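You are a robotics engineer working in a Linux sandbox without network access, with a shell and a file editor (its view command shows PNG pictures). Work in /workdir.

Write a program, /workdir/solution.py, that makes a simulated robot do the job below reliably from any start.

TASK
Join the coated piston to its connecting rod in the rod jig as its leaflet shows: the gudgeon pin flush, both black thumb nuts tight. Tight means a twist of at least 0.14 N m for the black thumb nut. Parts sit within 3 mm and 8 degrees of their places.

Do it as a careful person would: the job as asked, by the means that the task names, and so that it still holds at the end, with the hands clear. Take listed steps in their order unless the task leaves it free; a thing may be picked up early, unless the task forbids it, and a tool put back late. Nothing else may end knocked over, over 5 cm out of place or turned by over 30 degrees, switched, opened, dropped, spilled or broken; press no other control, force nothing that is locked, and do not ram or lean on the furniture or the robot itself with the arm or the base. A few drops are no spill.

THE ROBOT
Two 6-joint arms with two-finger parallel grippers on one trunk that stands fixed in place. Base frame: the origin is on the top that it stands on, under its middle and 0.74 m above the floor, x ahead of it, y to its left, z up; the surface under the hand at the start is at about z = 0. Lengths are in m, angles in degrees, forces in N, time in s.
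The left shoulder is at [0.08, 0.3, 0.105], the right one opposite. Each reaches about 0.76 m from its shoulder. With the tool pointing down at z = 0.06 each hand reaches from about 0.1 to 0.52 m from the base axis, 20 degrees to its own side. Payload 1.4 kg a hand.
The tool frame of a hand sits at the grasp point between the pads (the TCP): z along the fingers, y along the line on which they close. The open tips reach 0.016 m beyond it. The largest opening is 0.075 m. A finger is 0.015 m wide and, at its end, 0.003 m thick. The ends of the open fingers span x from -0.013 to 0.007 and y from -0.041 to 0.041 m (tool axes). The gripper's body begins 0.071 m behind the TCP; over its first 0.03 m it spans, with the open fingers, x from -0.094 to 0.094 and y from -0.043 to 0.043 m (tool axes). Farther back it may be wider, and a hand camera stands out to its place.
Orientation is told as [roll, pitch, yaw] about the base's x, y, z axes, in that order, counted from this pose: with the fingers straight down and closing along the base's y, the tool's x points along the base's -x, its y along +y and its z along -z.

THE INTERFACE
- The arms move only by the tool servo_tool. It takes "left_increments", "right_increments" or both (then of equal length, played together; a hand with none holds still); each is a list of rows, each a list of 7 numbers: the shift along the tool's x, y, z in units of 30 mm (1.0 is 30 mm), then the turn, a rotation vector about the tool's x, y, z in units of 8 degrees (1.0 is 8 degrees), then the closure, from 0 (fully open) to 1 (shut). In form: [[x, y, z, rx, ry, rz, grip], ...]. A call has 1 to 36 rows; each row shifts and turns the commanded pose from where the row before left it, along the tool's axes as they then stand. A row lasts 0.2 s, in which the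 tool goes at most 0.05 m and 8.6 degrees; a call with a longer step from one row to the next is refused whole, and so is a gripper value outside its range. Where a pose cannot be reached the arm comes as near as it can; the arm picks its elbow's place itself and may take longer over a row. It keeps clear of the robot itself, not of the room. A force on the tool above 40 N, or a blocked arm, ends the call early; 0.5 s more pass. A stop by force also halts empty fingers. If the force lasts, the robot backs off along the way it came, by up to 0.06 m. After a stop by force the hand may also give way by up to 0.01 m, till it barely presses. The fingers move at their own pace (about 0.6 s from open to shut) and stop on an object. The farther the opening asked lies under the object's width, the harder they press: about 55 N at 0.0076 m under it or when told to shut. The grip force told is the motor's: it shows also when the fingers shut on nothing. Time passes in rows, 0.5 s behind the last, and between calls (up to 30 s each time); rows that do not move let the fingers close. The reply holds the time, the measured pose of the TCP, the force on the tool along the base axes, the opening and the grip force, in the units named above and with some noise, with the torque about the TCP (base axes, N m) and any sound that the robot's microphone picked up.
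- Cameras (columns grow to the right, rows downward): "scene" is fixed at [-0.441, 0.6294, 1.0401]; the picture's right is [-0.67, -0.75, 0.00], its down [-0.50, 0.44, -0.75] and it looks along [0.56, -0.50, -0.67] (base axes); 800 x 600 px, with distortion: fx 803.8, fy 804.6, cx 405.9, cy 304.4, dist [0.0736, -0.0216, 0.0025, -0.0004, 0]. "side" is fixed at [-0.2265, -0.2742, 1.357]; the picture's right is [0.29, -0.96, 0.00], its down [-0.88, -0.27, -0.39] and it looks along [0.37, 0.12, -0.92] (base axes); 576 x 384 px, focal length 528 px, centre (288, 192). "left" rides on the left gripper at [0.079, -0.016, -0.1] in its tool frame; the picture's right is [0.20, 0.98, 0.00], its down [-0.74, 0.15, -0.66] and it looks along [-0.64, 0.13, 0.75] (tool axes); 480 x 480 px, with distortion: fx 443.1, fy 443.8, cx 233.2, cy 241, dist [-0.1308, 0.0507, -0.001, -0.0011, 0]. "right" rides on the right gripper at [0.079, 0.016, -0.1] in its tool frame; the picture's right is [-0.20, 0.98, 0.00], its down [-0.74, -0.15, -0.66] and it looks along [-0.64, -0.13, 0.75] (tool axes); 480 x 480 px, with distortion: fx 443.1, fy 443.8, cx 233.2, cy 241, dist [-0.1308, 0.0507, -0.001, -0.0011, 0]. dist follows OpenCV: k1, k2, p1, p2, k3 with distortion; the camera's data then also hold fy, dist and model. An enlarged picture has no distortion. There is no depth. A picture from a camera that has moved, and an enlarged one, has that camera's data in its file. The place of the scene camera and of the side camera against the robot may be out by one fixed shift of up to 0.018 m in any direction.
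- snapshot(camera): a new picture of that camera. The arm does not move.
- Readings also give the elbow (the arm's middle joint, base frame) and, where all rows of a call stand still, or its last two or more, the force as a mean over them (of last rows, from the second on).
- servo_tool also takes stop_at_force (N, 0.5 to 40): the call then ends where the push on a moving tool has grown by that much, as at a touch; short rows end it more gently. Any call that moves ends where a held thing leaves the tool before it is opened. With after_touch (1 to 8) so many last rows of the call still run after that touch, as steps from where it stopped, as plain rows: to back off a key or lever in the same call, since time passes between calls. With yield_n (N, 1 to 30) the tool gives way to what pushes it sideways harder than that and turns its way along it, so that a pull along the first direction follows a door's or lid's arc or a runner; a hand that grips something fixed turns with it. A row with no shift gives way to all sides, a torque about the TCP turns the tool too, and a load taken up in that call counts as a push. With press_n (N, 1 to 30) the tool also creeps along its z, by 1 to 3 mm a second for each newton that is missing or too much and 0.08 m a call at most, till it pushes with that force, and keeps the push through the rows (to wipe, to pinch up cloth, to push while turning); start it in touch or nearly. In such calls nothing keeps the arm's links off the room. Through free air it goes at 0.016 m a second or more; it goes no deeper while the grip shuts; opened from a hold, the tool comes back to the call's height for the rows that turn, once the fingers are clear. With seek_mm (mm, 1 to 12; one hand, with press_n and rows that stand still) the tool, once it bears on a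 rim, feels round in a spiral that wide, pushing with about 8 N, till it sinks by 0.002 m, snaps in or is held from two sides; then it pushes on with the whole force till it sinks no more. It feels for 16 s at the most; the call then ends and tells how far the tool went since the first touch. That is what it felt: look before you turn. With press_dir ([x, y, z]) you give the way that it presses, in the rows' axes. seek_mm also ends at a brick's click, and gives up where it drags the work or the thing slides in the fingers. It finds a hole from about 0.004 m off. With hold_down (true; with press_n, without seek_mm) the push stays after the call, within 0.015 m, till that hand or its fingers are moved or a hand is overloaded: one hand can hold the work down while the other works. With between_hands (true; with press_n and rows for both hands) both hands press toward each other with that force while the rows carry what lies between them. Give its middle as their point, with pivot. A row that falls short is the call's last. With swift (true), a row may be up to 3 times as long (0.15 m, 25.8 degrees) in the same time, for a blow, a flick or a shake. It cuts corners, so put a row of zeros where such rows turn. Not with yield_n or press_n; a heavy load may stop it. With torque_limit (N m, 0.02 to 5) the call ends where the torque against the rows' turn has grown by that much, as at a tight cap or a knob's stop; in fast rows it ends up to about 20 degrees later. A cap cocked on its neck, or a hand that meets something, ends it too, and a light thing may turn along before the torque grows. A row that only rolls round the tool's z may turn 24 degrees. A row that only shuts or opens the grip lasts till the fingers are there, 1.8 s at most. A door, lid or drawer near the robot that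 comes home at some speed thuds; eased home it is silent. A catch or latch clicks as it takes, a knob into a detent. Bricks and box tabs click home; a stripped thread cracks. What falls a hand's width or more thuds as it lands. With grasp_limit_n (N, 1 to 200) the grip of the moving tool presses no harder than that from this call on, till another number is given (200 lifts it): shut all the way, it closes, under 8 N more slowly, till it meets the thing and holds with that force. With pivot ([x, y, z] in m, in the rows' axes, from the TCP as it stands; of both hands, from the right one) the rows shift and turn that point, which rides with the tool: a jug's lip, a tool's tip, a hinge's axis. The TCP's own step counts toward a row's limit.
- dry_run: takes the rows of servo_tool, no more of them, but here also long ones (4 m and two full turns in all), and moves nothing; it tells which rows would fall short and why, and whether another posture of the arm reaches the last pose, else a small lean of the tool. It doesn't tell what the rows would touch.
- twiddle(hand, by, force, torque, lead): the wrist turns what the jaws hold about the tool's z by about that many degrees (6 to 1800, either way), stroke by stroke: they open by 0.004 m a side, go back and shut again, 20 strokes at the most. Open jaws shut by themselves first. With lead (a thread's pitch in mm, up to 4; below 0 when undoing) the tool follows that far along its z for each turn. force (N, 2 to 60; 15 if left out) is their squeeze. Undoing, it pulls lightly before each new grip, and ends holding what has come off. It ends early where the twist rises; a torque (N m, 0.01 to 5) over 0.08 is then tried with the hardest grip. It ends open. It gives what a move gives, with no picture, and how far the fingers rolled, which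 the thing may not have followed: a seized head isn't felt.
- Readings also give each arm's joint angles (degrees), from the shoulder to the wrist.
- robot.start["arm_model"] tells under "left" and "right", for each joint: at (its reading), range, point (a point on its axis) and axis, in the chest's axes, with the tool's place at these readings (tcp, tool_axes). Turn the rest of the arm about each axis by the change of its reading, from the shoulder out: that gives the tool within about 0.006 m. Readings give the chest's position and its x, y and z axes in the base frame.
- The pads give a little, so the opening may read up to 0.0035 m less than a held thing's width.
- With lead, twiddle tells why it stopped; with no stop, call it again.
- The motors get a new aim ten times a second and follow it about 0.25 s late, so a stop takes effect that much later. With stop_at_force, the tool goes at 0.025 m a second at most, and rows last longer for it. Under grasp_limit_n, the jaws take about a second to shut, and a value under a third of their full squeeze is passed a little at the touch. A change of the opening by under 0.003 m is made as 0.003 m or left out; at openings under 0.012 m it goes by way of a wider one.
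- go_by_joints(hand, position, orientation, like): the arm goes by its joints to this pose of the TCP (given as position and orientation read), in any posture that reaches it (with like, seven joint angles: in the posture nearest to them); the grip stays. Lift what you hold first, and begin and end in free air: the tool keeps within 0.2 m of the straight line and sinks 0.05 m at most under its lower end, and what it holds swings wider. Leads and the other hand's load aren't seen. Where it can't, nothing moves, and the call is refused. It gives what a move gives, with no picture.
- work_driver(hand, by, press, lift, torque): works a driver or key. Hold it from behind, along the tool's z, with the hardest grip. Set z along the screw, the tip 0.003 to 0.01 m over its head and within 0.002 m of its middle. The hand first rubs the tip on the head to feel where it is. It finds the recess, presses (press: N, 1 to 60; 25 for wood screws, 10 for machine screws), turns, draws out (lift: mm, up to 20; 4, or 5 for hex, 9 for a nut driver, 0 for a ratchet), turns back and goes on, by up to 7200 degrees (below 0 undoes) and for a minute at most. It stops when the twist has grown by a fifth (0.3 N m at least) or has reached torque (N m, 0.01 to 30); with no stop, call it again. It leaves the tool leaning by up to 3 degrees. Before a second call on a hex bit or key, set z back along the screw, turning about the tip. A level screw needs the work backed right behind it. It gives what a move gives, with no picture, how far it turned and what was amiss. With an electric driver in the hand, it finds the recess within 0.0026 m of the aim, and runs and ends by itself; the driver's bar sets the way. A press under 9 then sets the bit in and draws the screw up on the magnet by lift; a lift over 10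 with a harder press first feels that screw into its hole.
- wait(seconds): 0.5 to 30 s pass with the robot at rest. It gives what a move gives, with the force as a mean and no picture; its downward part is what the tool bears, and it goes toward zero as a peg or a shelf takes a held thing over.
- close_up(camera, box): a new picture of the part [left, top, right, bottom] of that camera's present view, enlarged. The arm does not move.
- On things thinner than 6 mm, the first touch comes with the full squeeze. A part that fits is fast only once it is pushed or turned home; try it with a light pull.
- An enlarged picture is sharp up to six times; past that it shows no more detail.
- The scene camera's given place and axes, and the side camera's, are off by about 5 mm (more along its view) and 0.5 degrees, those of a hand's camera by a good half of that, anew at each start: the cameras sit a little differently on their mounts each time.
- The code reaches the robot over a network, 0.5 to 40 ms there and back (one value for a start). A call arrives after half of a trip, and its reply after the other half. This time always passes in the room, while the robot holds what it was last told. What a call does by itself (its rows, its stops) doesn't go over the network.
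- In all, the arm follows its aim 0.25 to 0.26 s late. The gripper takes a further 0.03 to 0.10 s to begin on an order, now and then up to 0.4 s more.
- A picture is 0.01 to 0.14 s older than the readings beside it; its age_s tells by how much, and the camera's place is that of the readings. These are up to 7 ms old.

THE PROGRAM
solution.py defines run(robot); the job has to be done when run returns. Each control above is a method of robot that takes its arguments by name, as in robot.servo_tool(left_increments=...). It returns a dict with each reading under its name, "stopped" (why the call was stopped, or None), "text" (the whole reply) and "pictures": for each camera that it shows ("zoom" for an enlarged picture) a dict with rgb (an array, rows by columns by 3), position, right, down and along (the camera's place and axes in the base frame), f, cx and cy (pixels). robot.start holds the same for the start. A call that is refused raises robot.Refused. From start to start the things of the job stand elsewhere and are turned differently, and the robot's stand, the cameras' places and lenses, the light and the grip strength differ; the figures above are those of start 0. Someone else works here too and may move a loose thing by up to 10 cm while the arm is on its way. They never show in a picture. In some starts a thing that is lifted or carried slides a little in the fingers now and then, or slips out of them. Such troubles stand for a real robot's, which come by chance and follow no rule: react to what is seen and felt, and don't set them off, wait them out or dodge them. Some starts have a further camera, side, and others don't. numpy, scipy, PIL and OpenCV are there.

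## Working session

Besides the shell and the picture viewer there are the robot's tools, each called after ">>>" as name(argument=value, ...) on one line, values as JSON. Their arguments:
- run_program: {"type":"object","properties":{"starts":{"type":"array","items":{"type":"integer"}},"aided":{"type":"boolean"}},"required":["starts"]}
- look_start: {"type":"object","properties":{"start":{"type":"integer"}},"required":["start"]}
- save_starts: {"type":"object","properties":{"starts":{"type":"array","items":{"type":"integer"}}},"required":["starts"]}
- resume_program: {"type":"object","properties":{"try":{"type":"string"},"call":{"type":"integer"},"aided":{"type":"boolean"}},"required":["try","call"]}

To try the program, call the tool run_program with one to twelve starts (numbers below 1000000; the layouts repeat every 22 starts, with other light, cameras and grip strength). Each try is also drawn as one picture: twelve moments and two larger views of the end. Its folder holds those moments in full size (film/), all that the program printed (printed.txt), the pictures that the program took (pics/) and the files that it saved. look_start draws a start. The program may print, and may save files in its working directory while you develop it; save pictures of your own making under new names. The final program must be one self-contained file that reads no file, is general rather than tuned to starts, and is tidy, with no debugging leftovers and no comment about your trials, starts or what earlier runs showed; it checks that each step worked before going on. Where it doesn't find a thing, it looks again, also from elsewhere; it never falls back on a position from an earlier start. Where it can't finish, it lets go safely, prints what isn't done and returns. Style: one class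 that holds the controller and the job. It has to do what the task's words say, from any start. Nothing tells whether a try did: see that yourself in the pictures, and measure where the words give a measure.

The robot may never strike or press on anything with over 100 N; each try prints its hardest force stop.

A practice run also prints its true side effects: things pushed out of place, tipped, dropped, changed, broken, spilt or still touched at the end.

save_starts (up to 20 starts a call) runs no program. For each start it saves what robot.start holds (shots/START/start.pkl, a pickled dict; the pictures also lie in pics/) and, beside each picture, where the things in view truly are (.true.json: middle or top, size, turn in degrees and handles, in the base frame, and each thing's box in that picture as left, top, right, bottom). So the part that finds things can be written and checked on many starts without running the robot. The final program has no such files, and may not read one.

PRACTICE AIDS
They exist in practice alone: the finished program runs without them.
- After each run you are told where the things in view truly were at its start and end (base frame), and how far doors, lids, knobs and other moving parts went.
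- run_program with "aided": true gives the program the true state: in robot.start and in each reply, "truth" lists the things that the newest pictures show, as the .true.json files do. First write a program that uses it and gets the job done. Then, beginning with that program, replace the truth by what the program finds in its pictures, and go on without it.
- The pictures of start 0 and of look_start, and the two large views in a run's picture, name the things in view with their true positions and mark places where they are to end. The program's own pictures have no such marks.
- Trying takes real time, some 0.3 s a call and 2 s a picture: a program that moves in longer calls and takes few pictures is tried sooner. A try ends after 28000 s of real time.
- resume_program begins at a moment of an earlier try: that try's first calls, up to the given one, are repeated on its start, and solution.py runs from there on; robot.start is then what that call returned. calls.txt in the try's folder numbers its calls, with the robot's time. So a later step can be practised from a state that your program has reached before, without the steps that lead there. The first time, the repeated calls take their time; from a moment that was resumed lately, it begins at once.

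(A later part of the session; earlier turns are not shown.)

```bash
cd /workdir; cat src/g_look.py; cat t144.py; cat t145.py
```

```text
    # ------------------------------------------------------------ looking

    def find_mount(self, hand):
        """Where a hand's camera truly sits on the tool, from how it sees the fingers."""
        view, tool = make_view(self.robot.start['pictures'][hand]), read_tool(self.robot.start, hand)
        *fingers, palm = hand_bodies(tool, self.arms[hand].opening, SEEN_FINGERS)
        guesses = np.array(list(product((-5, 0, 5), (-5, 0, 5), (-12, -4, 4, 12)))) * MM
        fits = [fit([view], fingers, [palm], view.pose, spread([3, 3, 5], 0.12), (22, 14, 8, 5, 3, 3),
                    view.pose @ frame(guess) @ inverse(view.pose), 4) for guess in guesses]
        return inverse(max(fits, key=lambda each: each.score).move @ tool) @ view.pose

    def picture(self, camera, around=None, size=None):
        """A view from a camera, whole or enlarged to a size round a point."""
        self.loosen()
        if around is None:
            view = make_view(self.robot.snapshot(camera=camera)['pictures'][camera])
            self.wood.setdefault(camera, wood_hue(view))
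            self.lenses[camera] = Record(camera=camera, pose=view.pose, focal=view.focal, centre=view.centre, size=view.size)
        else:
            whole = self.lenses[camera]
            self.place_view(whole)
            half = np.clip(size * pixels_per_metre(whole, around) / 2, whole.size[0] / 12, whole.size[1] / 2 - 1)
            middle = np.clip(project(whole, around), half, whole.size - 1 - half)
            box = np.r_[middle - half, middle + half].round().astype(int).tolist()
            view = make_view(self.robot.close_up(camera=camera, box=box)['pictures']['zoom'])
        view.camera = camera
        self.place_view(view)
        return view

    def place_view(self, view):
        """Gives a new view its camera's true pose, as far as it is known, and what of the robot may hide things."""
        view.screens = self.trunk() + [(shape, pose) for hand in HANDS for shape, pose in self.bodies(hand)
                                       if shape is not CAMERA_BODY.get(view.camera)]
        if view.camera in HANDS:
            view.pose = self.tool(view.camera) @ self.arms[view.camera].mount

    # ------------------------------------------------------------ one Kalman filter for the arms, cameras and parts

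    def allot(self, spreads):
        """Makes room in the covariance for some further errors."""
        start = len(self.doubt)
        self.doubt = block_diag(self.doubt, np.diag(np.square(spreads)))
        return slice(start, len(self.doubt))

    def tool_effects(self, hand, point):
        """How a point of a hand moves and turns for each of the errors."""
        arm, effects = self.arms[hand], np.zeros((6, len(self.doubt)))
        joints = joint_effects(arm.base, self.joints(hand), point)
        effects[:, arm.slot] = np.c_[joints, joints, np.eye(6, 3), np.zeros((6, 6))]
        return effects

    def camera_effects(self, hand, point):
        effects = self.tool_effects(hand, point)
        effects[:, self.arms[hand].slot][:, MOUNT] = twist_effects(self.tool(hand), point)
        return effects

    def thing_effects(self, thing, point):
        effects = np.zeros((6, len(self.doubt)))
        for hand, arm in self.arms.items():
            if arm.load is thing:
                effects = self.tool_effects(hand, point)
        effects[:, thing.slot] = twist_effects(thing.pose, point)
        return effects

    def fade(self, slot, kept, spreads):
        """Forgets a share of what was learnt about some errors, which have these spreads when nothing is known."""
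        self.doubt[:, slot] *= kept
        self.doubt[slot] = (self.doubt[slot].T * kept).T
        self.doubt[slot, slot] += np.diag((1 - kept ** 2) * np.square(spreads))

    def loosen(self):
        """Forgets what was learnt about the joints' play, as far as they have moved since."""
        for arm in self.arms.values():
            moved, kept = np.abs(arm.read - arm.sighted), np.ones(len(ARM_DOUBT))
            if moved.max() > 0.1 * DEG:
                kept[PLAY] = np.exp(-(moved + 0.3 * moved.max()) / (6 * DEG) - 0.02)
                self.fade(arm.slot, kept, ARM_DOUBT)
                arm.errors, arm.sighted = arm.errors * kept, arm.read
        self.note(self.readings)

    def jostle(self, part, kept):
        """Allows for a part that is in place having moved within its play."""
        place = self.jig.pose @ part.place
        part.pose = place @ twist_pose(kept * pose_twist(inverse(place) @ part.pose))
        self.fade(part.slot, kept, KINDS[part.kind].play)

    def unsettle(self, part, millimetres, degrees, axes=None, anew=False):
        """Allows for a part having moved by about so much, along and about some axes through its middle."""
        middle = carry(part.pose, part.shape.middle)
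        moves = np.linalg.solve(twist_effects(part.pose, middle), twist_effects(frame(middle, axes), middle))
        moves = moves * spread(millimetres, degrees)
        if anew:
            self.doubt[part.slot] = self.doubt[:, part.slot] = 0
        self.doubt[part.slot, part.slot] += moves @ moves.T

    def correct(self, change):
        for part in self.parts:
            if part.pose is not None:
                part.pose = part.pose @ twist_pose(change[part.slot])
        for thing, hand in product([self.jig, *self.parts], HANDS):
            thing.biases[hand].value += change[thing.biases[hand].slot]
        for hand, arm in self.arms.items():
            arm.errors = arm.errors + change[arm.slot]
            arm.base = frame(arm.errors[SHIFT]) @ ARM_BASE[hand]
            arm.mount = twist_pose(arm.errors[MOUNT]) @ arm.given_mount
            if arm.load:
                arm.hold = arm.hold @ twist_pose(change[arm.load.slot])
        self.note(self.readings)

    def sight(self, view, thing):
        """Fits a thing to a view and learns from it; tells whether it was there, or None if it could not show.

        A fit has a bias that stays while the thing is seen from the same side. A part that is not yet in place and
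        not quite where it should be is taken to have slid, if it fits well nearby."""
        middle, screens = carry(thing.pose, thing.shape.middle), self.things(thing)
        count = len(visible_edges(view, [(thing.shape, thing.pose)], screens, 4)[0])
        if count < max(25, 0.25 * min(pixels_per_metre(view, middle) * thing.shape.radius, 200)):
            return None
        bias, sight = thing.biases[view.camera], unit(view.pose[:3, 3] - middle) @ thing.pose[:3, :3]
        kept = np.exp(-angle_between(sight, bias.sight) / 20 - abs(np.log(count / bias.count)) - 0.005)
        self.fade(bias.slot, kept, np.ones(6))
        bias.value, bias.sight, bias.count = kept * bias.value, sight, count
        effects = self.thing_effects(thing, middle) - self.camera_effects(view.camera, middle)
        slack = np.sqrt(np.diag(effects @ self.doubt @ effects.T))
        effects[:, bias.slot] = root = square_root(blur(view, [(thing.shape, thing.pose)], screens, middle, spread(3, 3)))

        def seeming():
            return frame(middle) @ twist_pose(root @ bias.value) @ frame(-middle) @ thing.pose

        prior = effects @ self.doubt @ effects.T
        result = locate(view, thing.shape, seeming(), screens, prior, np.minimum(slack, np.sqrt(np.diag(prior))), self.rng)
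        if thing.place is None and (result.score < LEAST_SCORE or result.twist @ np.linalg.solve(prior, result.twist) > 25):
            wider = prior + np.diag(spread(3, 3) ** 2)
            other = locate(view, thing.shape, seeming(), screens, wider, np.sqrt(np.diag(wider)), self.rng)
            if other.score > max(LEAST_SCORE, result.score + 0.03) and other.count > max(25, count / 2):
                self.unsettle(thing, 3, 3)
                prior, result = wider, other
        if result.score < LEAST_SCORE - 0.04:
            return False
        seen = inverse(view.pose) @ result.move @ seeming()
        for _ in range(3):
            self.correct(self.doubt @ effects.T @ np.linalg.solve(prior, gap_at(middle, seeming(), view.pose @ seen)))
            self.place_view(view)
        gain = self.doubt @ effects.T @ np.linalg.inv(prior)
        self.doubt = self.doubt - gain @ (prior - result.covariance) @ gain.T
        return True

    def take_bearings(self, hand):
        """Learns where a hand's camera is from the jig in a whole picture; tells whether the jig was there."""
        return self.sight(self.picture(hand), self.jig)

    def enlarge(self, hand, part, mates):
        """A view of a part in which the jig and some mates have been sighted. Where most of these don't fit, the camera
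        is not where it seems to be, and takes its bearings anew."""
        for again in (False, True):
            view = self.picture(hand, carry(part.pose, part.shape.middle), 2 * part.shape.radius + 0.05)
            fits = [self.sight(view, thing) for thing in [self.jig, *mates]]
            if again or fits.count(False) <= max(1, fits.count(True) - 1):
                return view
            slot = self.arms[hand].slot
            self.doubt[slot, slot][PLAY, PLAY] += np.eye(6) * (0.5 * DEG) ** 2
            self.take_bearings(hand)

    def look_at(self, hand, part, mates=()):
        return self.sight(self.enlarge(hand, part, mates), part)

    # ------------------------------------------------------------ finding the jig and what stands round it

    def jig_in(self, view):
        """The pose of the jig in a view from afar, or None."""
        bench = silhouette(view, [(mesh(block(150, 480, -400, 150, 0, 100)), np.eye(4))]) & ~silhouette(view, view.screens)
        colours = colour_maps(view, self.wood[view.camera])
        spots = blob_spots(view, colours['green'] * bench, 0.05, 0.055, 4)
        spots += blob_spots(view, colours['grey'] * bench, 0.1, 0, 5)
        poses = [frame(spot * [1, 1, 0]) @ turned(EZ, yaw) for spot in spots for yaw in range(-30, 31, 10)]
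        fits = search(view, JIG, poses, [], FLAT, 0.05)
        if not fits or fits[0].score < LEAST_SCORE or fits[0].count < 120:
            return None
        spot, yaw = ray_at_height(view, project(view, fits[0].pose[:3, 3]), 0), rotation_vector(fits[0].pose)[2]
        return frame(spot) @ turned(EZ, yaw / DEG)

    def find_jig(self):
        """Finds the jig, and the leaflet beside it, from afar; the arms swing aside till both show clearly."""
        clearest = -1
        for swing in (25, 0, -35):
            for hand, side in zip(HANDS, (1, -1)):
                self.travel(hand, PARKED + [side * swing * DEG, 0, 0, 0, 0, 0])
            for camera in sorted(self.robot.start['pictures'], key=lambda camera: camera in HANDS):
                if self.jig.pose is None or camera not in HANDS:
                    view = self.picture(camera)
                    jig = self.jig_in(view)
                    clearness, leaflet = (-1, None) if jig is None else self.leaflet_in(view, jig)
                    if clearness > clearest:
                        clearest, self.jig.pose = clearness, jig
                        self.room.update(furniture=(FURNITURE, jig), leaflet=leaflet)
                    if clearest > 0.55:
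                        return
        if self.jig.pose is None:
            raise Trouble('the jig was not found')

    def leaflet_in(self, view, jig):
        """How clearly a view from afar shows the leaflet, and the room to leave for it: a whole strip if it is not seen."""
        poses = [jig @ frame((0.2, y, 0)) @ turned(EZ, yaw) for y in (-0.1, 0, 0.1) for yaw in range(-8, 9, 2)]
        white = colour_maps(view, self.wood[view.camera])['white']
        covered = silhouette(view, view.screens, 4)
        fits = search(view, LEAFLET, poses, [], FLAT * [1, 1, 0.1, 0.2, 0.2, 1], 0.06, 6)
        for each in fits:
            each.shown, each.colour, each.around = colour_match(view, white, LEAFLET, each.pose, covered)
        best = max(fits, key=lambda each: each.score * np.sqrt(each.shown) * (each.colour - each.around + 0.1))
        if best.score < 0.5 or best.shown < 0.25 or best.colour < max(0.5, best.around) or abs(best.pose[2, 3]) > 0.06:
            return 0, (LEAFLET_ZONE, jig)
        return best.score * best.shown, (LEAFLET_ROOM, lowered(view.pose[:3, 3], LEAFLET, best.pose))

    def find_tray(self, view):
        """Looks for the tray beside the jig, in each view that shows more of its outline than those before."""
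        usual = self.jig.pose @ frame((-0.08, -0.2, 0))
        shown = len(visible_edges(view, [(TRAY, usual)], [], 4)[0])
        if shown > max(60, self.tray_shown):
            best = search(view, TRAY, [usual @ turned(EZ, yaw) for yaw in range(-6, 7, 3)], [], FLAT, 0.04)[0]
            if best.score > 0.55:
                self.room['tray'], self.tray_shown = (TRAY, lowered(view.pose[:3, 3], TRAY, best.pose)), shown

    def park(self, hand):
        return self.travel(hand, PARKED)

    def calibrating_views(self, hand, count=5):
        """Looks at the jig from postures as unlike each other as may be, view by view."""
        options = self.viewpoints(hand, carry(self.jig.pose, JIG.middle), (0.24, 0.4), (35, 90), 5000)
        tried, good = [], 0
        while good < count and len(tried) < 3 * count and len(options):
            if good:
                choice = np.argmax(np.linalg.norm(options[:, None] - tried, axis=2).min(1))
            else:
                choice = np.argmin(np.linalg.norm(options - np.median(options, axis=0), axis=1))
            tried.append(options[choice])
            options = np.delete(options, choice, axis=0)
            if self.travel(hand, tried[-1]):
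                view = self.picture(hand)
                if self.sight(view, self.jig):
                    good += 1
                    if good > 1:
                        yield view
        if good < 3:
            raise Trouble('the %s hand could not see the jig' % hand)

    def cells_shown(self, view, cells, screens):
        """Tells for each spot of the table whether a view shows it, and all round it, sharply enough."""
        points = (cells[:, None] + [[0.03, 0, 0.01], [-0.03, 0, 0.01], [0, 0.03, 0.01], [0, -0.03, 0.01]]).reshape(-1, 3)
        seen = carry(inverse(view.pose), points)
        spots = pixels(view, seen)
        shown = ((spots > 0) & (spots < view.size)).all(1) & (np.linalg.norm(seen, axis=1) < 0.5)
        shown &= unit(view.pose[:3, 3] - points)[:, 2] > 0.6
        shown[shown] = ~hidden(view, seen[shown], front_triangles(view, screens + [(POSTS, self.jig.pose)]))
        return shown.reshape(-1, 4).all(1)

    def scanning_views(self, hand, cells):
        """Takes views from above, one by one, till the hand has seen what it can of some spots of the table."""
        arm = self.arms[hand]
        options = np.concatenate([self.viewpoints(hand, cell, (0.25, 0.42), (50, 90), 300)[:10]
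                                  for cell in cells[::len(cells) // 25 + 1]] + [np.zeros((0, 6))])
        lens, shown = Record(**vars(self.lenses[hand])), np.zeros((len(options), len(cells)), bool)
        for k, tool in enumerate(forward(arm.base, options)):
            lens.pose = tool @ arm.mount
            shown[k] = self.cells_shown(lens, cells, hand_bodies(tool, arm.opening))
        while shown.any():
            choice = np.argmax(shown.sum(1))
            shown[choice] = False
            if self.travel(hand, options[choice]):
                view = self.picture(hand)
                self.sight(view, self.jig)
                shown &= ~self.cells_shown(view, cells, view.screens)
                yield view

    def table_cells(self, apart=0.1):
        """Spots of the table where a part may lie: not under the leaflet, and apart from the robot."""
        cells = carry(self.jig.pose, list(product(np.arange(-0.23, 0.27, 0.035), np.arange(-0.32, 0.32, 0.035), [0])))
        for centre in (ARM_BASE['left'], ARM_BASE['right'], np.eye(4)):
            cells = cells[np.linalg.norm(cells - centre[:3, 3], axis=1) > apart]
        leaflet, pose = self.room['leaflet']
        beyond = (carry(inverse(pose), cells)[:, :2] > leaflet.points[:, :2].min(0)).all(1)
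        beyond &= carry(inverse(pose), cells)[:, 1] < leaflet.points[:, 1].max()
        return cells[(cells[:, 0] > 0.06) & ~beyond]
from off import *
import re
solution.LOG=open('/dev/null','w')
sh=SHAPES['piston']
out=[]
t0=time.time()
for d in sorted(glob.glob('runs/04[2-8]_start*')):
    if not os.path.exists(d+'/log.txt'): continue
    run,start=int(d[5:8]),int(d.split('start')[1])
    L=open(d+'/log.txt').read().split('\n')
    for i,l in enumerate(L):
        if l.startswith('PICK piston'):
            ns=[]
            for m in L[i+1:i+9]:
                if m.startswith('TROUBLE') or 'grip' in m and '0.0 ->' in m: break
                g=re.match(r'  #(\d+) ',m)
                if g and '!pis' not in m: ns.append(int(g[1]))
            for k,n in enumerate(ns[:2]):
                v=getview(run,start,n); T=[x for x in v.drawn if x[0]=='piston']
                if not T: continue
                pose=v.pose@T[-1][4]
                scr=[x for x in v.things if x[0] is not sh]
                mid=frame(carry(pose,sh.middle),pose[:3,:3])
                F=[fit([v],[(sh,pose@turned(EZ,y))],scr,mid,spread(1,(1,1,5)),(5,3),spacing=5) for y in range(0,180,10)]
                s=np.array([f.score for f in F]); c=np.array([f.count for f in F])
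                far=np.arange(2,17)
                b=far[np.argmax(s[far])]
                out.append((s[0]-s[b],run,start,n,k,s[0],s[b],b*10,c[0],c[b]))
out.sort()
print(len(out),time.time()-t0)
for o in out[:22]+out[len(out)//2:len(out)//2+2]: print('%.3f %d %d #%d k%d own %.2f other %.2f yaw %d counts %d %d'%o)
from off import *
solution.LOG=open('/dev/null','w')
BENCH=mesh(block(150,480,-400,150,0,1))
def new_hue(view,mask,q):
    found=hues(view)[mask]
    if len(found)<500: return None
    warmth=found[:,0]-found[:,1]
    return np.median(found[np.abs(warmth-np.percentile(warmth,q))<0.12],axis=0)
rows=[]
for d in sorted(glob.glob('runs/04[2-8]_start*')):
    if not os.path.exists(d+'/ck_survey.pkl'): continue
    run,start=int(d[5:8]),int(d.split('start')[1])
    j=ck(run,start,'survey'); seen=set()
    for n in range(1,40):
        try: v=getview(run,start,n)
        except Exception: continue
        if v.camera in seen: continue
        seen.add(v.camera)
        free=~silhouette(v,v.screens,3)
        true=silhouette(v,[(mesh(block(-200,140,-300,300,0,1)),j.jig.pose)])&free&~silhouette(v,j.things()+list(j.room.values()),6)
        t=np.median(hues(v)[true],axis=0)
        m=silhouette(v,[(BENCH,np.eye(4))])&free
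        rows.append((run,start,v.camera,t,wood_hue(v)-t,new_hue(v,m,75)-t,new_hue(v,m,65)-t,new_hue(v,free,80)-t,m.sum()))
for k,name in ((4,'old'),(5,'bench75'),(6,'bench65'),(7,'free80')):
    E=np.array([r[k] for r in rows]); print(name,'mean',E.mean(0),'sd',E.std(0).round(3),'max',np.abs(E).max(0))
    for i in np.argsort(-np.abs(E[:,:2]).max(1))[:4]: print('   ',*rows[i][:4],E[i])
W=np.array([r[3][0]-r[3][1] for r in rows]); print(np.sort(W)[[0,1,2,3,-4,-3,-2,-1]],min(r[-1] for r in rows))
```

```bash
cd /workdir; cat src/c_vision.py; cat devtail.py; cat dev8.py
```

```text
# ---------------------------------------------------------------- pictures

EDGE_CONTRAST = 0.025
EDGE_ERROR = 0.5 * MM
LEAST_SCORE = 0.45
NEAREST = 0.01


def make_view(picture):
    """A picture as a pinhole view: its colours, their log for edges, its lens and its camera's pose."""
    rgb = np.ascontiguousarray(picture['rgb'])
    focal = np.array([picture['f'], picture.get('fy', picture['f'])], float)
    centre = np.array([picture['cx'], picture['cy']], float) - 0.5
    if picture.get('dist') is not None:
        lens = np.array([[focal[0], 0, centre[0]], [0, focal[1], centre[1]], [0, 0, 1]])
        maps = cv2.initUndistortRectifyMap(lens, np.array(picture['dist'], float), None, lens, rgb.shape[1::-1],
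                                           cv2.CV_32FC1)
        rgb = cv2.remap(rgb, *maps, cv2.INTER_CUBIC, borderMode=cv2.BORDER_REPLICATE)
    axes = Rotation.from_matrix(np.array([picture['right'], picture['down'], picture['along']], float).T)
    tones = cv2.GaussianBlur(np.log(rgb.astype(np.float32) + 25), (0, 0), 0.8)
    return Record(rgb=rgb, tones=tones, focal=focal, centre=centre, size=np.array(rgb.shape[1::-1]),
                  pose=frame(picture['position'], axes.as_matrix()), screens=[], responses={})


def pixels(view, camera_points):
    return camera_points[..., :2] / np.maximum(camera_points[..., 2:], 1e-3) * view.focal + view.centre


def project(view, points):
    return pixels(view, carry(inverse(view.pose), points))


def ray_at_height(view, pixel, height):
    ray = view.pose[:3, :3] @ np.r_[(np.asarray(pixel) - view.centre) / view.focal, 1]
    return view.pose[:3, 3] + ray * (height - view.pose[2, 3]) / ray[2]


def front_triangles(view, bodies):
    """The triangles of (mesh, pose) bodies that face the camera, in its axes."""
    found = [np.zeros((0, 3, 3))]
    for shape, pose in bodies:
        local = inverse(view.pose) @ pose
        corners = carry(local, shape.points)[shape.faces]
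        facing = np.sum(shape.normals @ local[:3, :3].T * corners[:, 0], axis=1) < 0
        found.append(corners[facing & (corners[:, :, 2].max(1) > NEAREST)])
    return np.concatenate(found)


def hidden(view, camera_points, triangles, margin=0.5 * MM):
    """Tells for each point whether a triangle lies on its line of sight, more than a margin before it."""
    if not len(camera_points):
        return np.zeros(0, bool)
    spots, corners = pixels(view, camera_points), pixels(view, triangles)
    triangles = triangles[(corners.max(1) >= spots.min(0)).all(1) & (corners.min(1) <= spots.max(0)).all(1)]
    triangles = triangles[np.abs(np.linalg.det(triangles)) > 1e-14]
    shrunk = camera_points - margin * unit(camera_points)
    a, b, c = (np.linalg.inv(triangles).transpose(2, 0, 1).astype(np.float32) @ shrunk.T.astype(np.float32))
    return ((a >= 0) & (b >= 0) & (c >= 0) & (a + b + c > 1)).any(0)


def edge_samples(view, shape, pose, spacing, triangles):
    """Points on the visible creases and outlines of a mesh (its own axes), with the edges' directions."""
    local = inverse(view.pose) @ pose
    points = carry(local, shape.points)
    facing = np.sum(shape.normals @ local[:3, :3].T * points[shape.faces[:, 0]], axis=1) < 0
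    one, other = facing[shape.sides].T
    edges = shape.edges[((one != other) | (shape.crease & one)) & (points[shape.edges, 2].min(1) > 0.02)]
    ends = pixels(view, points[edges])
    reach = np.cumsum(np.r_[0, np.linalg.norm(ends[:, 1] - ends[:, 0], axis=1)])
    marks = np.arange(spacing / 2, reach[-1], spacing)
    index = np.searchsorted(reach, marks) - 1
    share = ((marks - reach[index]) / (reach[index + 1] - reach[index]))[:, None]
    edges = edges[index]
    samples = shape.points[edges[:, 0]] * (1 - share) + shape.points[edges[:, 1]] * share
    seen = carry(local, samples)
    spots = pixels(view, seen)
    keep = ((spots > 3) & (spots < view.size - 4)).all(1)
    keep[keep] = ~hidden(view, seen[keep], triangles)
    edges = edges[keep]
    return Record(points=samples[keep], along=unit(shape.points[edges[:, 1]] - shape.points[edges[:, 0]]),
                  edges=edges, share=share[keep])


def visible_edges(view, bodies, screens, spacing):
    """Edge points and directions of some bodies in the room's axes; screens only hide them."""
    triangles = front_triangles(view, list(bodies) + list(screens) + view.screens)
    points, along = [], []
    for shape, pose in bodies:
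        samples = edge_samples(view, shape, pose, spacing, triangles)
        points.append(carry(pose, samples.points))
        along.append(samples.along @ pose[:3, :3].T)
    return np.concatenate(points), np.concatenate(along)


def edge_pixels(view, points, along):
    spots = project(view, points)
    tangents = unit(project(view, points + 1e-4 * along) - spots)
    return spots, tangents[:, ::-1] * [1, -1]


def edge_strength(across, along):
    """From 0 to 1: how clearly the tones change across a line and not along it."""
    power = np.maximum(across - 2 * along, 0)
    return power / (power + EDGE_CONTRAST ** 2)


def nearby_edges(view, spots, normals, reach):
    """Scans across each model edge; gives the offsets of the picture's edges there and their strengths."""
    steps = np.arange(-reach - 2, reach + 3, dtype=float)
    tangents = normals[:, ::-1] * [-1, 1]
    lines = []
    for side in (-1.5, 0, 1.5):
        where = (spots + side * tangents)[:, None] + steps[:, None] * normals[:, None]
        lines.append(cv2.remap(view.tones, where.astype(np.float32), None, cv2.INTER_LINEAR,
                               borderMode=cv2.BORDER_REPLICATE))
    mean = sum(lines) / 3
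    across = np.sum((mean[:, 2:] - mean[:, :-2]) ** 2, axis=2) / 4
    along = np.sum((lines[2] - lines[0])[:, 1:-1] ** 2, axis=2) / 9
    slope = np.sqrt(across)
    before, here, after = slope[:, :-2], slope[:, 1:-1], slope[:, 2:]
    peak = (here >= before) & (here > after)
    offsets = steps[2:-2] + 0.5 * (after - before) / np.maximum(2 * here - before - after, 1e-6) * peak
    return offsets, edge_strength(across, along)[:, 1:-1] * peak * (here / (here + 3 * EDGE_CONTRAST) + 1) / 2


def match_edges(offsets, strengths, moved, width):
    """Picks for each model edge the best edge of the picture near where it now lies."""
    closeness = strengths / (1 + ((offsets - moved[:, None]) / width) ** 2) ** 2
    best = np.argmax(closeness, axis=1)
    rows = np.arange(len(best))
    return offsets[rows, best] - moved, closeness[rows, best]


def edge_jacobian(view, pivot, points, normals):
    """How far edge points move across their edges, in pixels, for a twist in the pivot's axes."""
    seen = carry(inverse(view.pose), points)
    scaled = normals * view.focal / seen[:, 2:]
    pull = np.c_[scaled, -np.sum(scaled * seen[:, :2], axis=1) / seen[:, 2]] @ view.pose[:3, :3].T @ pivot[:3, :3]
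    return np.c_[pull, np.cross(carry(inverse(pivot), points), pull)]


def fit(views, bodies, screens, pivot, slack, reaches=(12, 6, 3), start=np.eye(4), spacing=5):
    """Moves bodies as one till their edges lie on the pictures' edges.

    The slack tells how far they may be from where they are given, as a twist in the pivot's axes.
    The result holds the move, the share of the edges that were found and the twist's covariance."""
    twist = pose_twist(inverse(pivot) @ start @ pivot)
    prior = np.diag(1 / np.square(slack)) if np.ndim(slack) == 1 else np.linalg.inv(slack)
    information, found = prior, np.zeros(0)
    for reach in reaches:
        move = pivot @ twist_pose(twist) @ inverse(pivot)
        scans = []
        for view in views:
            points, along = visible_edges(view, [(shape, move @ pose) for shape, pose in bodies], screens, spacing)
            if len(points):
                spots, normals = edge_pixels(view, points, along)
                scans.append((*nearby_edges(view, spots, normals, reach),
                              edge_jacobian(view, move @ pivot, points, normals)))
        if not scans:
            break
        offsets, strengths, jacobian = (np.concatenate(each) for each in zip(*scans))
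        step = np.zeros(6)
        for width in np.geomspace(reach * 0.7, max(reach * 0.3, 1.2), 5):
            gaps, weights = match_edges(offsets, strengths, jacobian @ step, width)
            weighted = jacobian.T * weights / (0.7 * width) ** 2
            information = weighted @ jacobian + prior
            step += np.linalg.solve(information, weighted @ gaps - prior @ (twist + step))
        found = match_edges(offsets, strengths, jacobian @ step, 2.5)[1]
        twist = pose_twist(twist_pose(twist) @ twist_pose(step))
    return Record(move=pivot @ twist_pose(twist) @ inverse(pivot), twist=twist, count=len(found),
                  score=found.sum() / (len(found) + 5), covariance=np.linalg.inv(information))


def responses(view, shrink):
    """Edge strengths in eight directions, on a picture shrunk by a factor."""
    if shrink not in view.responses:
        tones = cv2.resize(view.tones, None, fx=1 / shrink, fy=1 / shrink, interpolation=cv2.INTER_AREA)
        dx, dy = (cv2.Sobel(tones, -1, *order, scale=1 / 8) for order in ((1, 0), (0, 1)))
        xx, xy, yy = (np.sum(each, axis=2) / shrink for each in (dx * dx, dx * dy, dy * dy))
        maps = []
        for angle in np.arange(8) * np.pi / 8:
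            across = xx * np.cos(angle) ** 2 + xy * np.sin(2 * angle) + yy * np.sin(angle) ** 2
            strength = edge_strength(across, xx + yy - across).astype(np.float32)
            maps.append(cv2.GaussianBlur(strength, (0, 0), 0.7))
        view.responses[shrink] = maps
    return view.responses[shrink]


def best_shift(view, bodies, screens, reach, shrink=2):
    """Slides the bodies' edges over the picture; gives the best shift in pixels and its score."""
    points, along = visible_edges(view, bodies, screens, 3 * shrink)
    if len(points) < 8:
        return np.zeros(2), 0.0
    spots, normals = edge_pixels(view, points, along)
    reach = int(reach / shrink) + 1
    maps = [np.pad(each, reach + 1) for each in responses(view, shrink)]
    directions = np.round(np.arctan2(normals[:, 1], normals[:, 0]) * 8 / np.pi).astype(int) % 8
    total = np.zeros((2 * reach + 1, 2 * reach + 1), np.float32)
    for (u, v), direction in zip(np.round((spots + 0.5) / shrink + 0.5).astype(int), directions):
        total += maps[direction][v:v + 2 * reach + 1, u:u + 2 * reach + 1]
    v, u = np.unravel_index(np.argmax(total), total.shape)
    return (np.array([u, v]) - reach) * shrink, total[v, u] / (len(points) + 5)


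def sideways(view, point, shift):
    """The move square to the line of sight that shifts a point by so many pixels."""
    depth = carry(inverse(view.pose), point)[2]
    return frame(view.pose[:3, :2] @ (shift / view.focal * depth))
import pickle,time,os,sys,traceback,io,glob,json
np.set_printoptions(precision=2,suppress=True,linewidth=180)
ALLMESH=[MAST,PALM,FINGERS[-1],FINGERS[1],*LINKS,*CAMERA_BODY.values(),JIG,*SHAPES.values(),POSTS,BASE_PLATE,LEAFLET,TRAY,FURNITURE,LEAFLET_ZONE,WORK_AREA,LEAFLET_ROOM]
MESHID={id(m):i for i,m in enumerate(ALLMESH)}
class PK(pickle.Pickler):
    def persistent_id(s,o): return MESHID.get(id(o))
class UK(pickle.Unpickler):
    def persistent_load(s,i): return ALLMESH[i]
class Proxy:
    def __init__(s,r,n=0): s.r=r; s.n=n; s.start=r.start; s.Refused=r.Refused; s.log=[]
    def __getattr__(s,k):
        f=getattr(s.r,k)
        def g(*a,**kw):
            s.n+=1; return f(*a,**kw)
        return g
LOG=None
def log(*a):
    global LOG
    if LOG is None: LOG=open('log.txt','w',buffering=1)
    print(*a,file=LOG)
def fmt(t): return '['+' '.join('%5.2f'%x for x in t[:3]*1e3)+' |'+' '.join('%5.2f'%x for x in t[3:]/DEG)+']'
class Dev(PistonJob):
    npic=0; step=None; gate=None; pulses=[]; keep=True
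    def picture(s,camera,around=None,size=None):
        s.flush(); v=super().picture(camera,around,size); Dev.npic+=1; v.n=Dev.npic; s.last=v; v.drawn=[]; return v
    def flush(s):
        v=getattr(s,'last',None)
        if v is None or not Dev.keep: return
        d=dict(png=cv2.imencode('.jpg',v.rgb,[1,97])[1],**{k:getattr(v,k) for k in('focal','centre','size','pose','camera','screens','drawn','n')},things=s.things() if s.jig.pose is not None else [])
        os.makedirs('v',exist_ok=True); PK(open('v/%03d.pkl'%v.n,'wb')).dump(d); s.last=None
    def sight(s,view,thing,*a):
        before=inverse(view.pose)@thing.pose; LAST.clear(); r=super().sight(view,thing,*a)
        if r is not None:
            f=max(LAST,key=lambda f:f.score); view.drawn.append((thing.kind,r,f.score,thing.shape,inverse(view.pose)@thing.pose if r else inverse(view.pose)@f.move@thing.pose))
            s.marks=getattr(s,'marks','')+' %s%s %.0f/%d %.1f'%('' if r else '!',thing.kind[:3]+'*'*(len(LAST)>1),f.score*100,f.count,np.linalg.norm(f.twist*FINE_WEIGHTS)*1e3)
        return r
    def look_at(s,camera,part,others=()):
        s.marks=''; r=super().look_at(camera,part,others); t=''
        if s.step is not None and np.linalg.norm(part.pose[:3,3]-s.seat(s.step)[:3,3])<.12 and (part.pose[2,3]>.011):
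            g=s.gate or s.step.gates[-1]; S=s.seat(s.step,0,g.mate); R=S[:3,:3]@s.step.place[:3,:3].T
            t=-gap_at(carry(part.pose,g.point),part.pose,S); t=fmt(np.r_[R.T@(carry(part.pose,g.point)-carry(S,g.point)),R.T@t[3:]])
        log('  #%d %s'%(Dev.npic,camera[0]),t,s.marks); return r
    def take_bearings(s,hand):
        m=getattr(s,'marks',''); s.marks=''; r=super().take_bearings(hand); log('  bearings #%d'%Dev.npic,hand[0],r,s.marks,'AFTER'+m if '!' in m else ''); s.marks=''; return r
    def settle(s,hand,goal,point,tol,*o,**k):
        n=s.robot.n; a=gap_at(point,s.tool(hand),goal); r=super().settle(hand,goal,point,tol,*o,**k)
        log('  settle',r,s.robot.n-n,'%.1f ->'%(np.linalg.norm(a*FINE_WEIGHTS)*1e3),fmt(gap_at(point,s.tool(hand),goal)),'F',s.readings[hand+'_force']); return r
    def play(s,hand,aims,**o):
        arm=s.arms[hand]; b=arm.read; c=arm.command; br=arm.breaks.copy(); r=super().play(hand,aims,**o)
        if not r and 'torque_limit' not in o: log('  STOPPED',hand,s.readings['stopped'],[k for k in s.readings if 'reach' in k])
        Dev.pulses.append((hand,b,c,np.array(aims[-4:]),len(aims),arm.read,br,s.readings[hand+'_joint angles'],arm.load and arm.load.kind,s.readings[hand+'_force'],s.readings[hand+'_moment'])); return r
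    def set_grip(s,hand,o,**k):
        super().set_grip(hand,o,**k); log('  grip',hand,'%.1f -> %.1f'%(o*1e3,s.arms[hand].opening*1e3),s.readings[hand+'_grasp_force'])
    def pick(s,p):
        s.step=getattr(p.stops[1],'step',None); s.gate=s.step and s.step.gates[0]
        log('PICK',p.part.kind,s.step.name if s.step else 'RELAY',p.hand,'%.1f'%p.rating,'at',p.part.pose[:3,3]*1e3,'tilts',[int(angle_between((st.pose@g)[:3,2],-EZ)) for st,g in zip(p.stops,p.tools)],'tcp',p.tools[1][:3,3]*1e3,'z',p.tools[1][:3,2],'x',p.tools[1][:3,0],'way',s.step and s.step.way,'cpu %.0f'%time.process_time()); return super().pick(p)
    def post_watcher(s,hand,tools,part,pose,gate):
        s.gate=gate; r=super().post_watcher(hand,tools,part,pose,gate); o=OTHER[hand]
        e=s.jig.pose[:3,:3].T@((s.tool(o)@s.arms[o].mount)[:3,3]-carry(pose,gate.point))
        log(' watcher',r,'az %.0f el %.0f d %.0f'%(np.degrees(np.arctan2(e[1],e[0])),np.degrees(np.arctan2(e[2],np.hypot(*e[:2]))),np.linalg.norm(e)*1e3)); return r
    def thread(s,hand,step,gate,free): log(' thread',gate.mate,gate.contact*1e3); r=super().thread(hand,step,gate,free); log(' through'); return r
    def shift(s,hand,goal,length=4*MM,free=True,push=0):
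        r=super().shift(hand,goal,length,free,push)
        if np.any(push): log('  SHOVE',push/DEG,'left',fmt(gap_at(goal[:3,3],s.tool(hand),goal)),'F',s.readings[hand+'_force'])
        return r
    def push(s,hand,part,step,stance):
        log(' PUSH',hand,'gap %.1f'%(s.gap(part,step,PUSH_GATE)*1e3),'z',(s.seat(step)@stance)[:3,2]); s.stance=(hand,step,stance); return super().push(hand,part,step,stance)
    def tap(s,*a): log(' TAP'); super().tap(*a); s.stance=None; log(' pushed')
    def gauge(s,hand,part,step):
        s.marks=''; r=super().gauge(hand,part,step); e=carry(inverse(s.seat(step)),s.last.pose[:3,3]); st=getattr(s,'stance',None)
        log('  gauge #%d'%Dev.npic,hand[0],r,'ang %.0f'%angle_between(np.abs(e),EY),'y %.2f'%(s.gap(part,step,PUSH_GATE)*step.way[1]*1e3),'level %.2f'%(s.level(*st)*1e3) if st else '',s.marks); return r
    def state(s):
        t=''
        for n,p in s.placed.items():
            if n!='jig': L=inverse(s.jig.pose)@p.pose; t+='\n     %-12s'%n+fmt(np.r_[L[:3,3]-p.place[:3,3],rotation_vector(L@inverse(p.place))])
        return t
    def move_aside(s,parts,plan):
        log('ASIDE of',[p.kind for p in parts]); r=super().move_aside(parts,plan); log('aside',r); return r
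    def open_up(s,part,holds,stops):
        t=time.process_time(); r=super().open_up(part,holds,stops); log(' open_up',part.kind,r and '%s %.1f'%(r.hand,r.rating),'room %.1f'%(stops[0].room*1e3),'%.0fs'%(time.process_time()-t)); return r
    def regroup(s,ways): 
        log('REGROUP',ways[0].name)
        try: super().regroup(ways)
        except Exception: log('TROUBLE in regroup',traceback.format_exc()[-400:]); raise
        log('regrouped; missing',[p.kind for p in s.missing()])
    def attempt(s,ways):
        try: super().attempt(ways)
        except Trouble as e: log('TROUBLE',e); raise
        except Exception: log('TROUBLE',traceback.format_exc()); raise
    def plan_stroke(s,part,step):
        h,t=super().plan_stroke(part,step); s.step=step; s.gate=step.gates[0]; log('STROKE PLAN',h,len(t)*6,'tilt %.0f'%angle_between(t[0,:3,2],-EZ),'q',backward(s.arms[h].base,s.seat(step)@t[[0,len(t)//2,-1]]).ravel()/DEG); return h,t
    def turn_nut(s,hand,tools):
        r=super().turn_nut(hand,tools); log('TURN',r); return r
    def glide(s,hand,path,free=True,push=0,**o):
        r=super().glide(hand,path,free,push,**o)
        if o: R=s.readings; log('  stroke',r,R['stopped'],'q',R[hand+'_joint angles'],'lag',(path[-1]-s.joints(hand))/DEG,'F',R[hand+'_force'],'M',R[hand+'_moment'],'w',R[hand+'_grip_width'],[l for l in R['text'].split('\n') if 'sound' in l.lower() or 'heard' in l.lower()])
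        return r
    def identify(s,camera,part,*a):
        FITS.clear(); r=super().identify(camera,part,*a); b=FITS[0]
        log('  ident',part.kind,r,a[0].score,'#%d'%Dev.npic,'score %.2f shown %.2f colour %.2f around %.2f'%(b.score,b.shown,b.colour,b.around),b.pose[:3,3]*1e3); return r
    def save(s,name):
        s.flush(); d={k:v for k,v in vars(s).items() if k not in('robot','readings','last','mishaps')}
        PK(open('ck_%s.pkl'%name.replace(' ','_'),'wb')).dump(dict(job=d,n=s.robot.n,npic=Dev.npic)); log('CHECKPOINT',name,'call',s.robot.n,'t',s.readings['time_s'],'cpu %.0f'%time.process_time())
    @classmethod
    def load(c,robot,path):
        d=UK(open(path,'rb')).load(); s=c.__new__(c); vars(s).update(d['job']); s.robot=Proxy(robot,d['n']); Dev.npic=d['npic']
        for a in s.arms.values():
            if not hasattr(a,'sag'): a.sag=np.zeros(6); a.sides=np.zeros(6); a.breaks=np.array([BREAKS,BREAKS])
        s.patch(); s.note(robot.start); return s
    def patch(s):
        s.step=s.gate=None
        for a in s.arms.values(): a.failures=[]
        if not hasattr(s.jig,'biases'):
            for t in [s.jig,*s.parts]: t.place=None; t.biases={h: Record(slot=s.allot([1]*6),value=np.zeros(6),sight=EZ,count=1) for h in HANDS}
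            for n,p in s.placed.items():
                if n!='jig': p.place=[x[0].place for x in STEPS if x[0].name==n][0]; s.jostle(p,0)
        for n,p in s.placed.items(): p.place=np.eye(4) if n=='jig' else [x[0].place for x in STEPS if x[0].name==n][0]
LAST=[]; _locate=locate
def locate(*a):
    r=_locate(*a); LAST.append(r); return r
FITS=[]; _part_fit=part_fit
def part_fit(*a):
    r=_part_fit(*a); FITS.append(r); return r
def guarded(f):
    def run(robot):
        box=[]
        try: f(robot,box)
        except Exception: log(traceback.format_exc()); print(traceback.format_exc()[-600:])
        if box: box[0].flush()
        pickle.dump(Dev.pulses,open('pulses.pkl','wb')); print('cpu %.0f'%time.process_time())
    return run
class Dev8(Dev):
    def survey(s):
        super().survey(); log('missing',[p.kind for p in s.missing()],list(s.room),s.room['leaflet'][0] is LEAFLET_ROOM); s.save('survey')
    def do(s,ways):
        ok=super().do(ways); log('STEP',ways[0].name,ok,'t',s.readings['time_s'],s.state()); s.save(ways[0].name); return ok
    def go_over(s,ways): s.step=ways[0]; s.gate=None; log('GOOVER'); return super().go_over(ways)
@guarded
def run(robot,box):
    j=Dev8(Proxy(robot)); box.append(j); j.run()
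```

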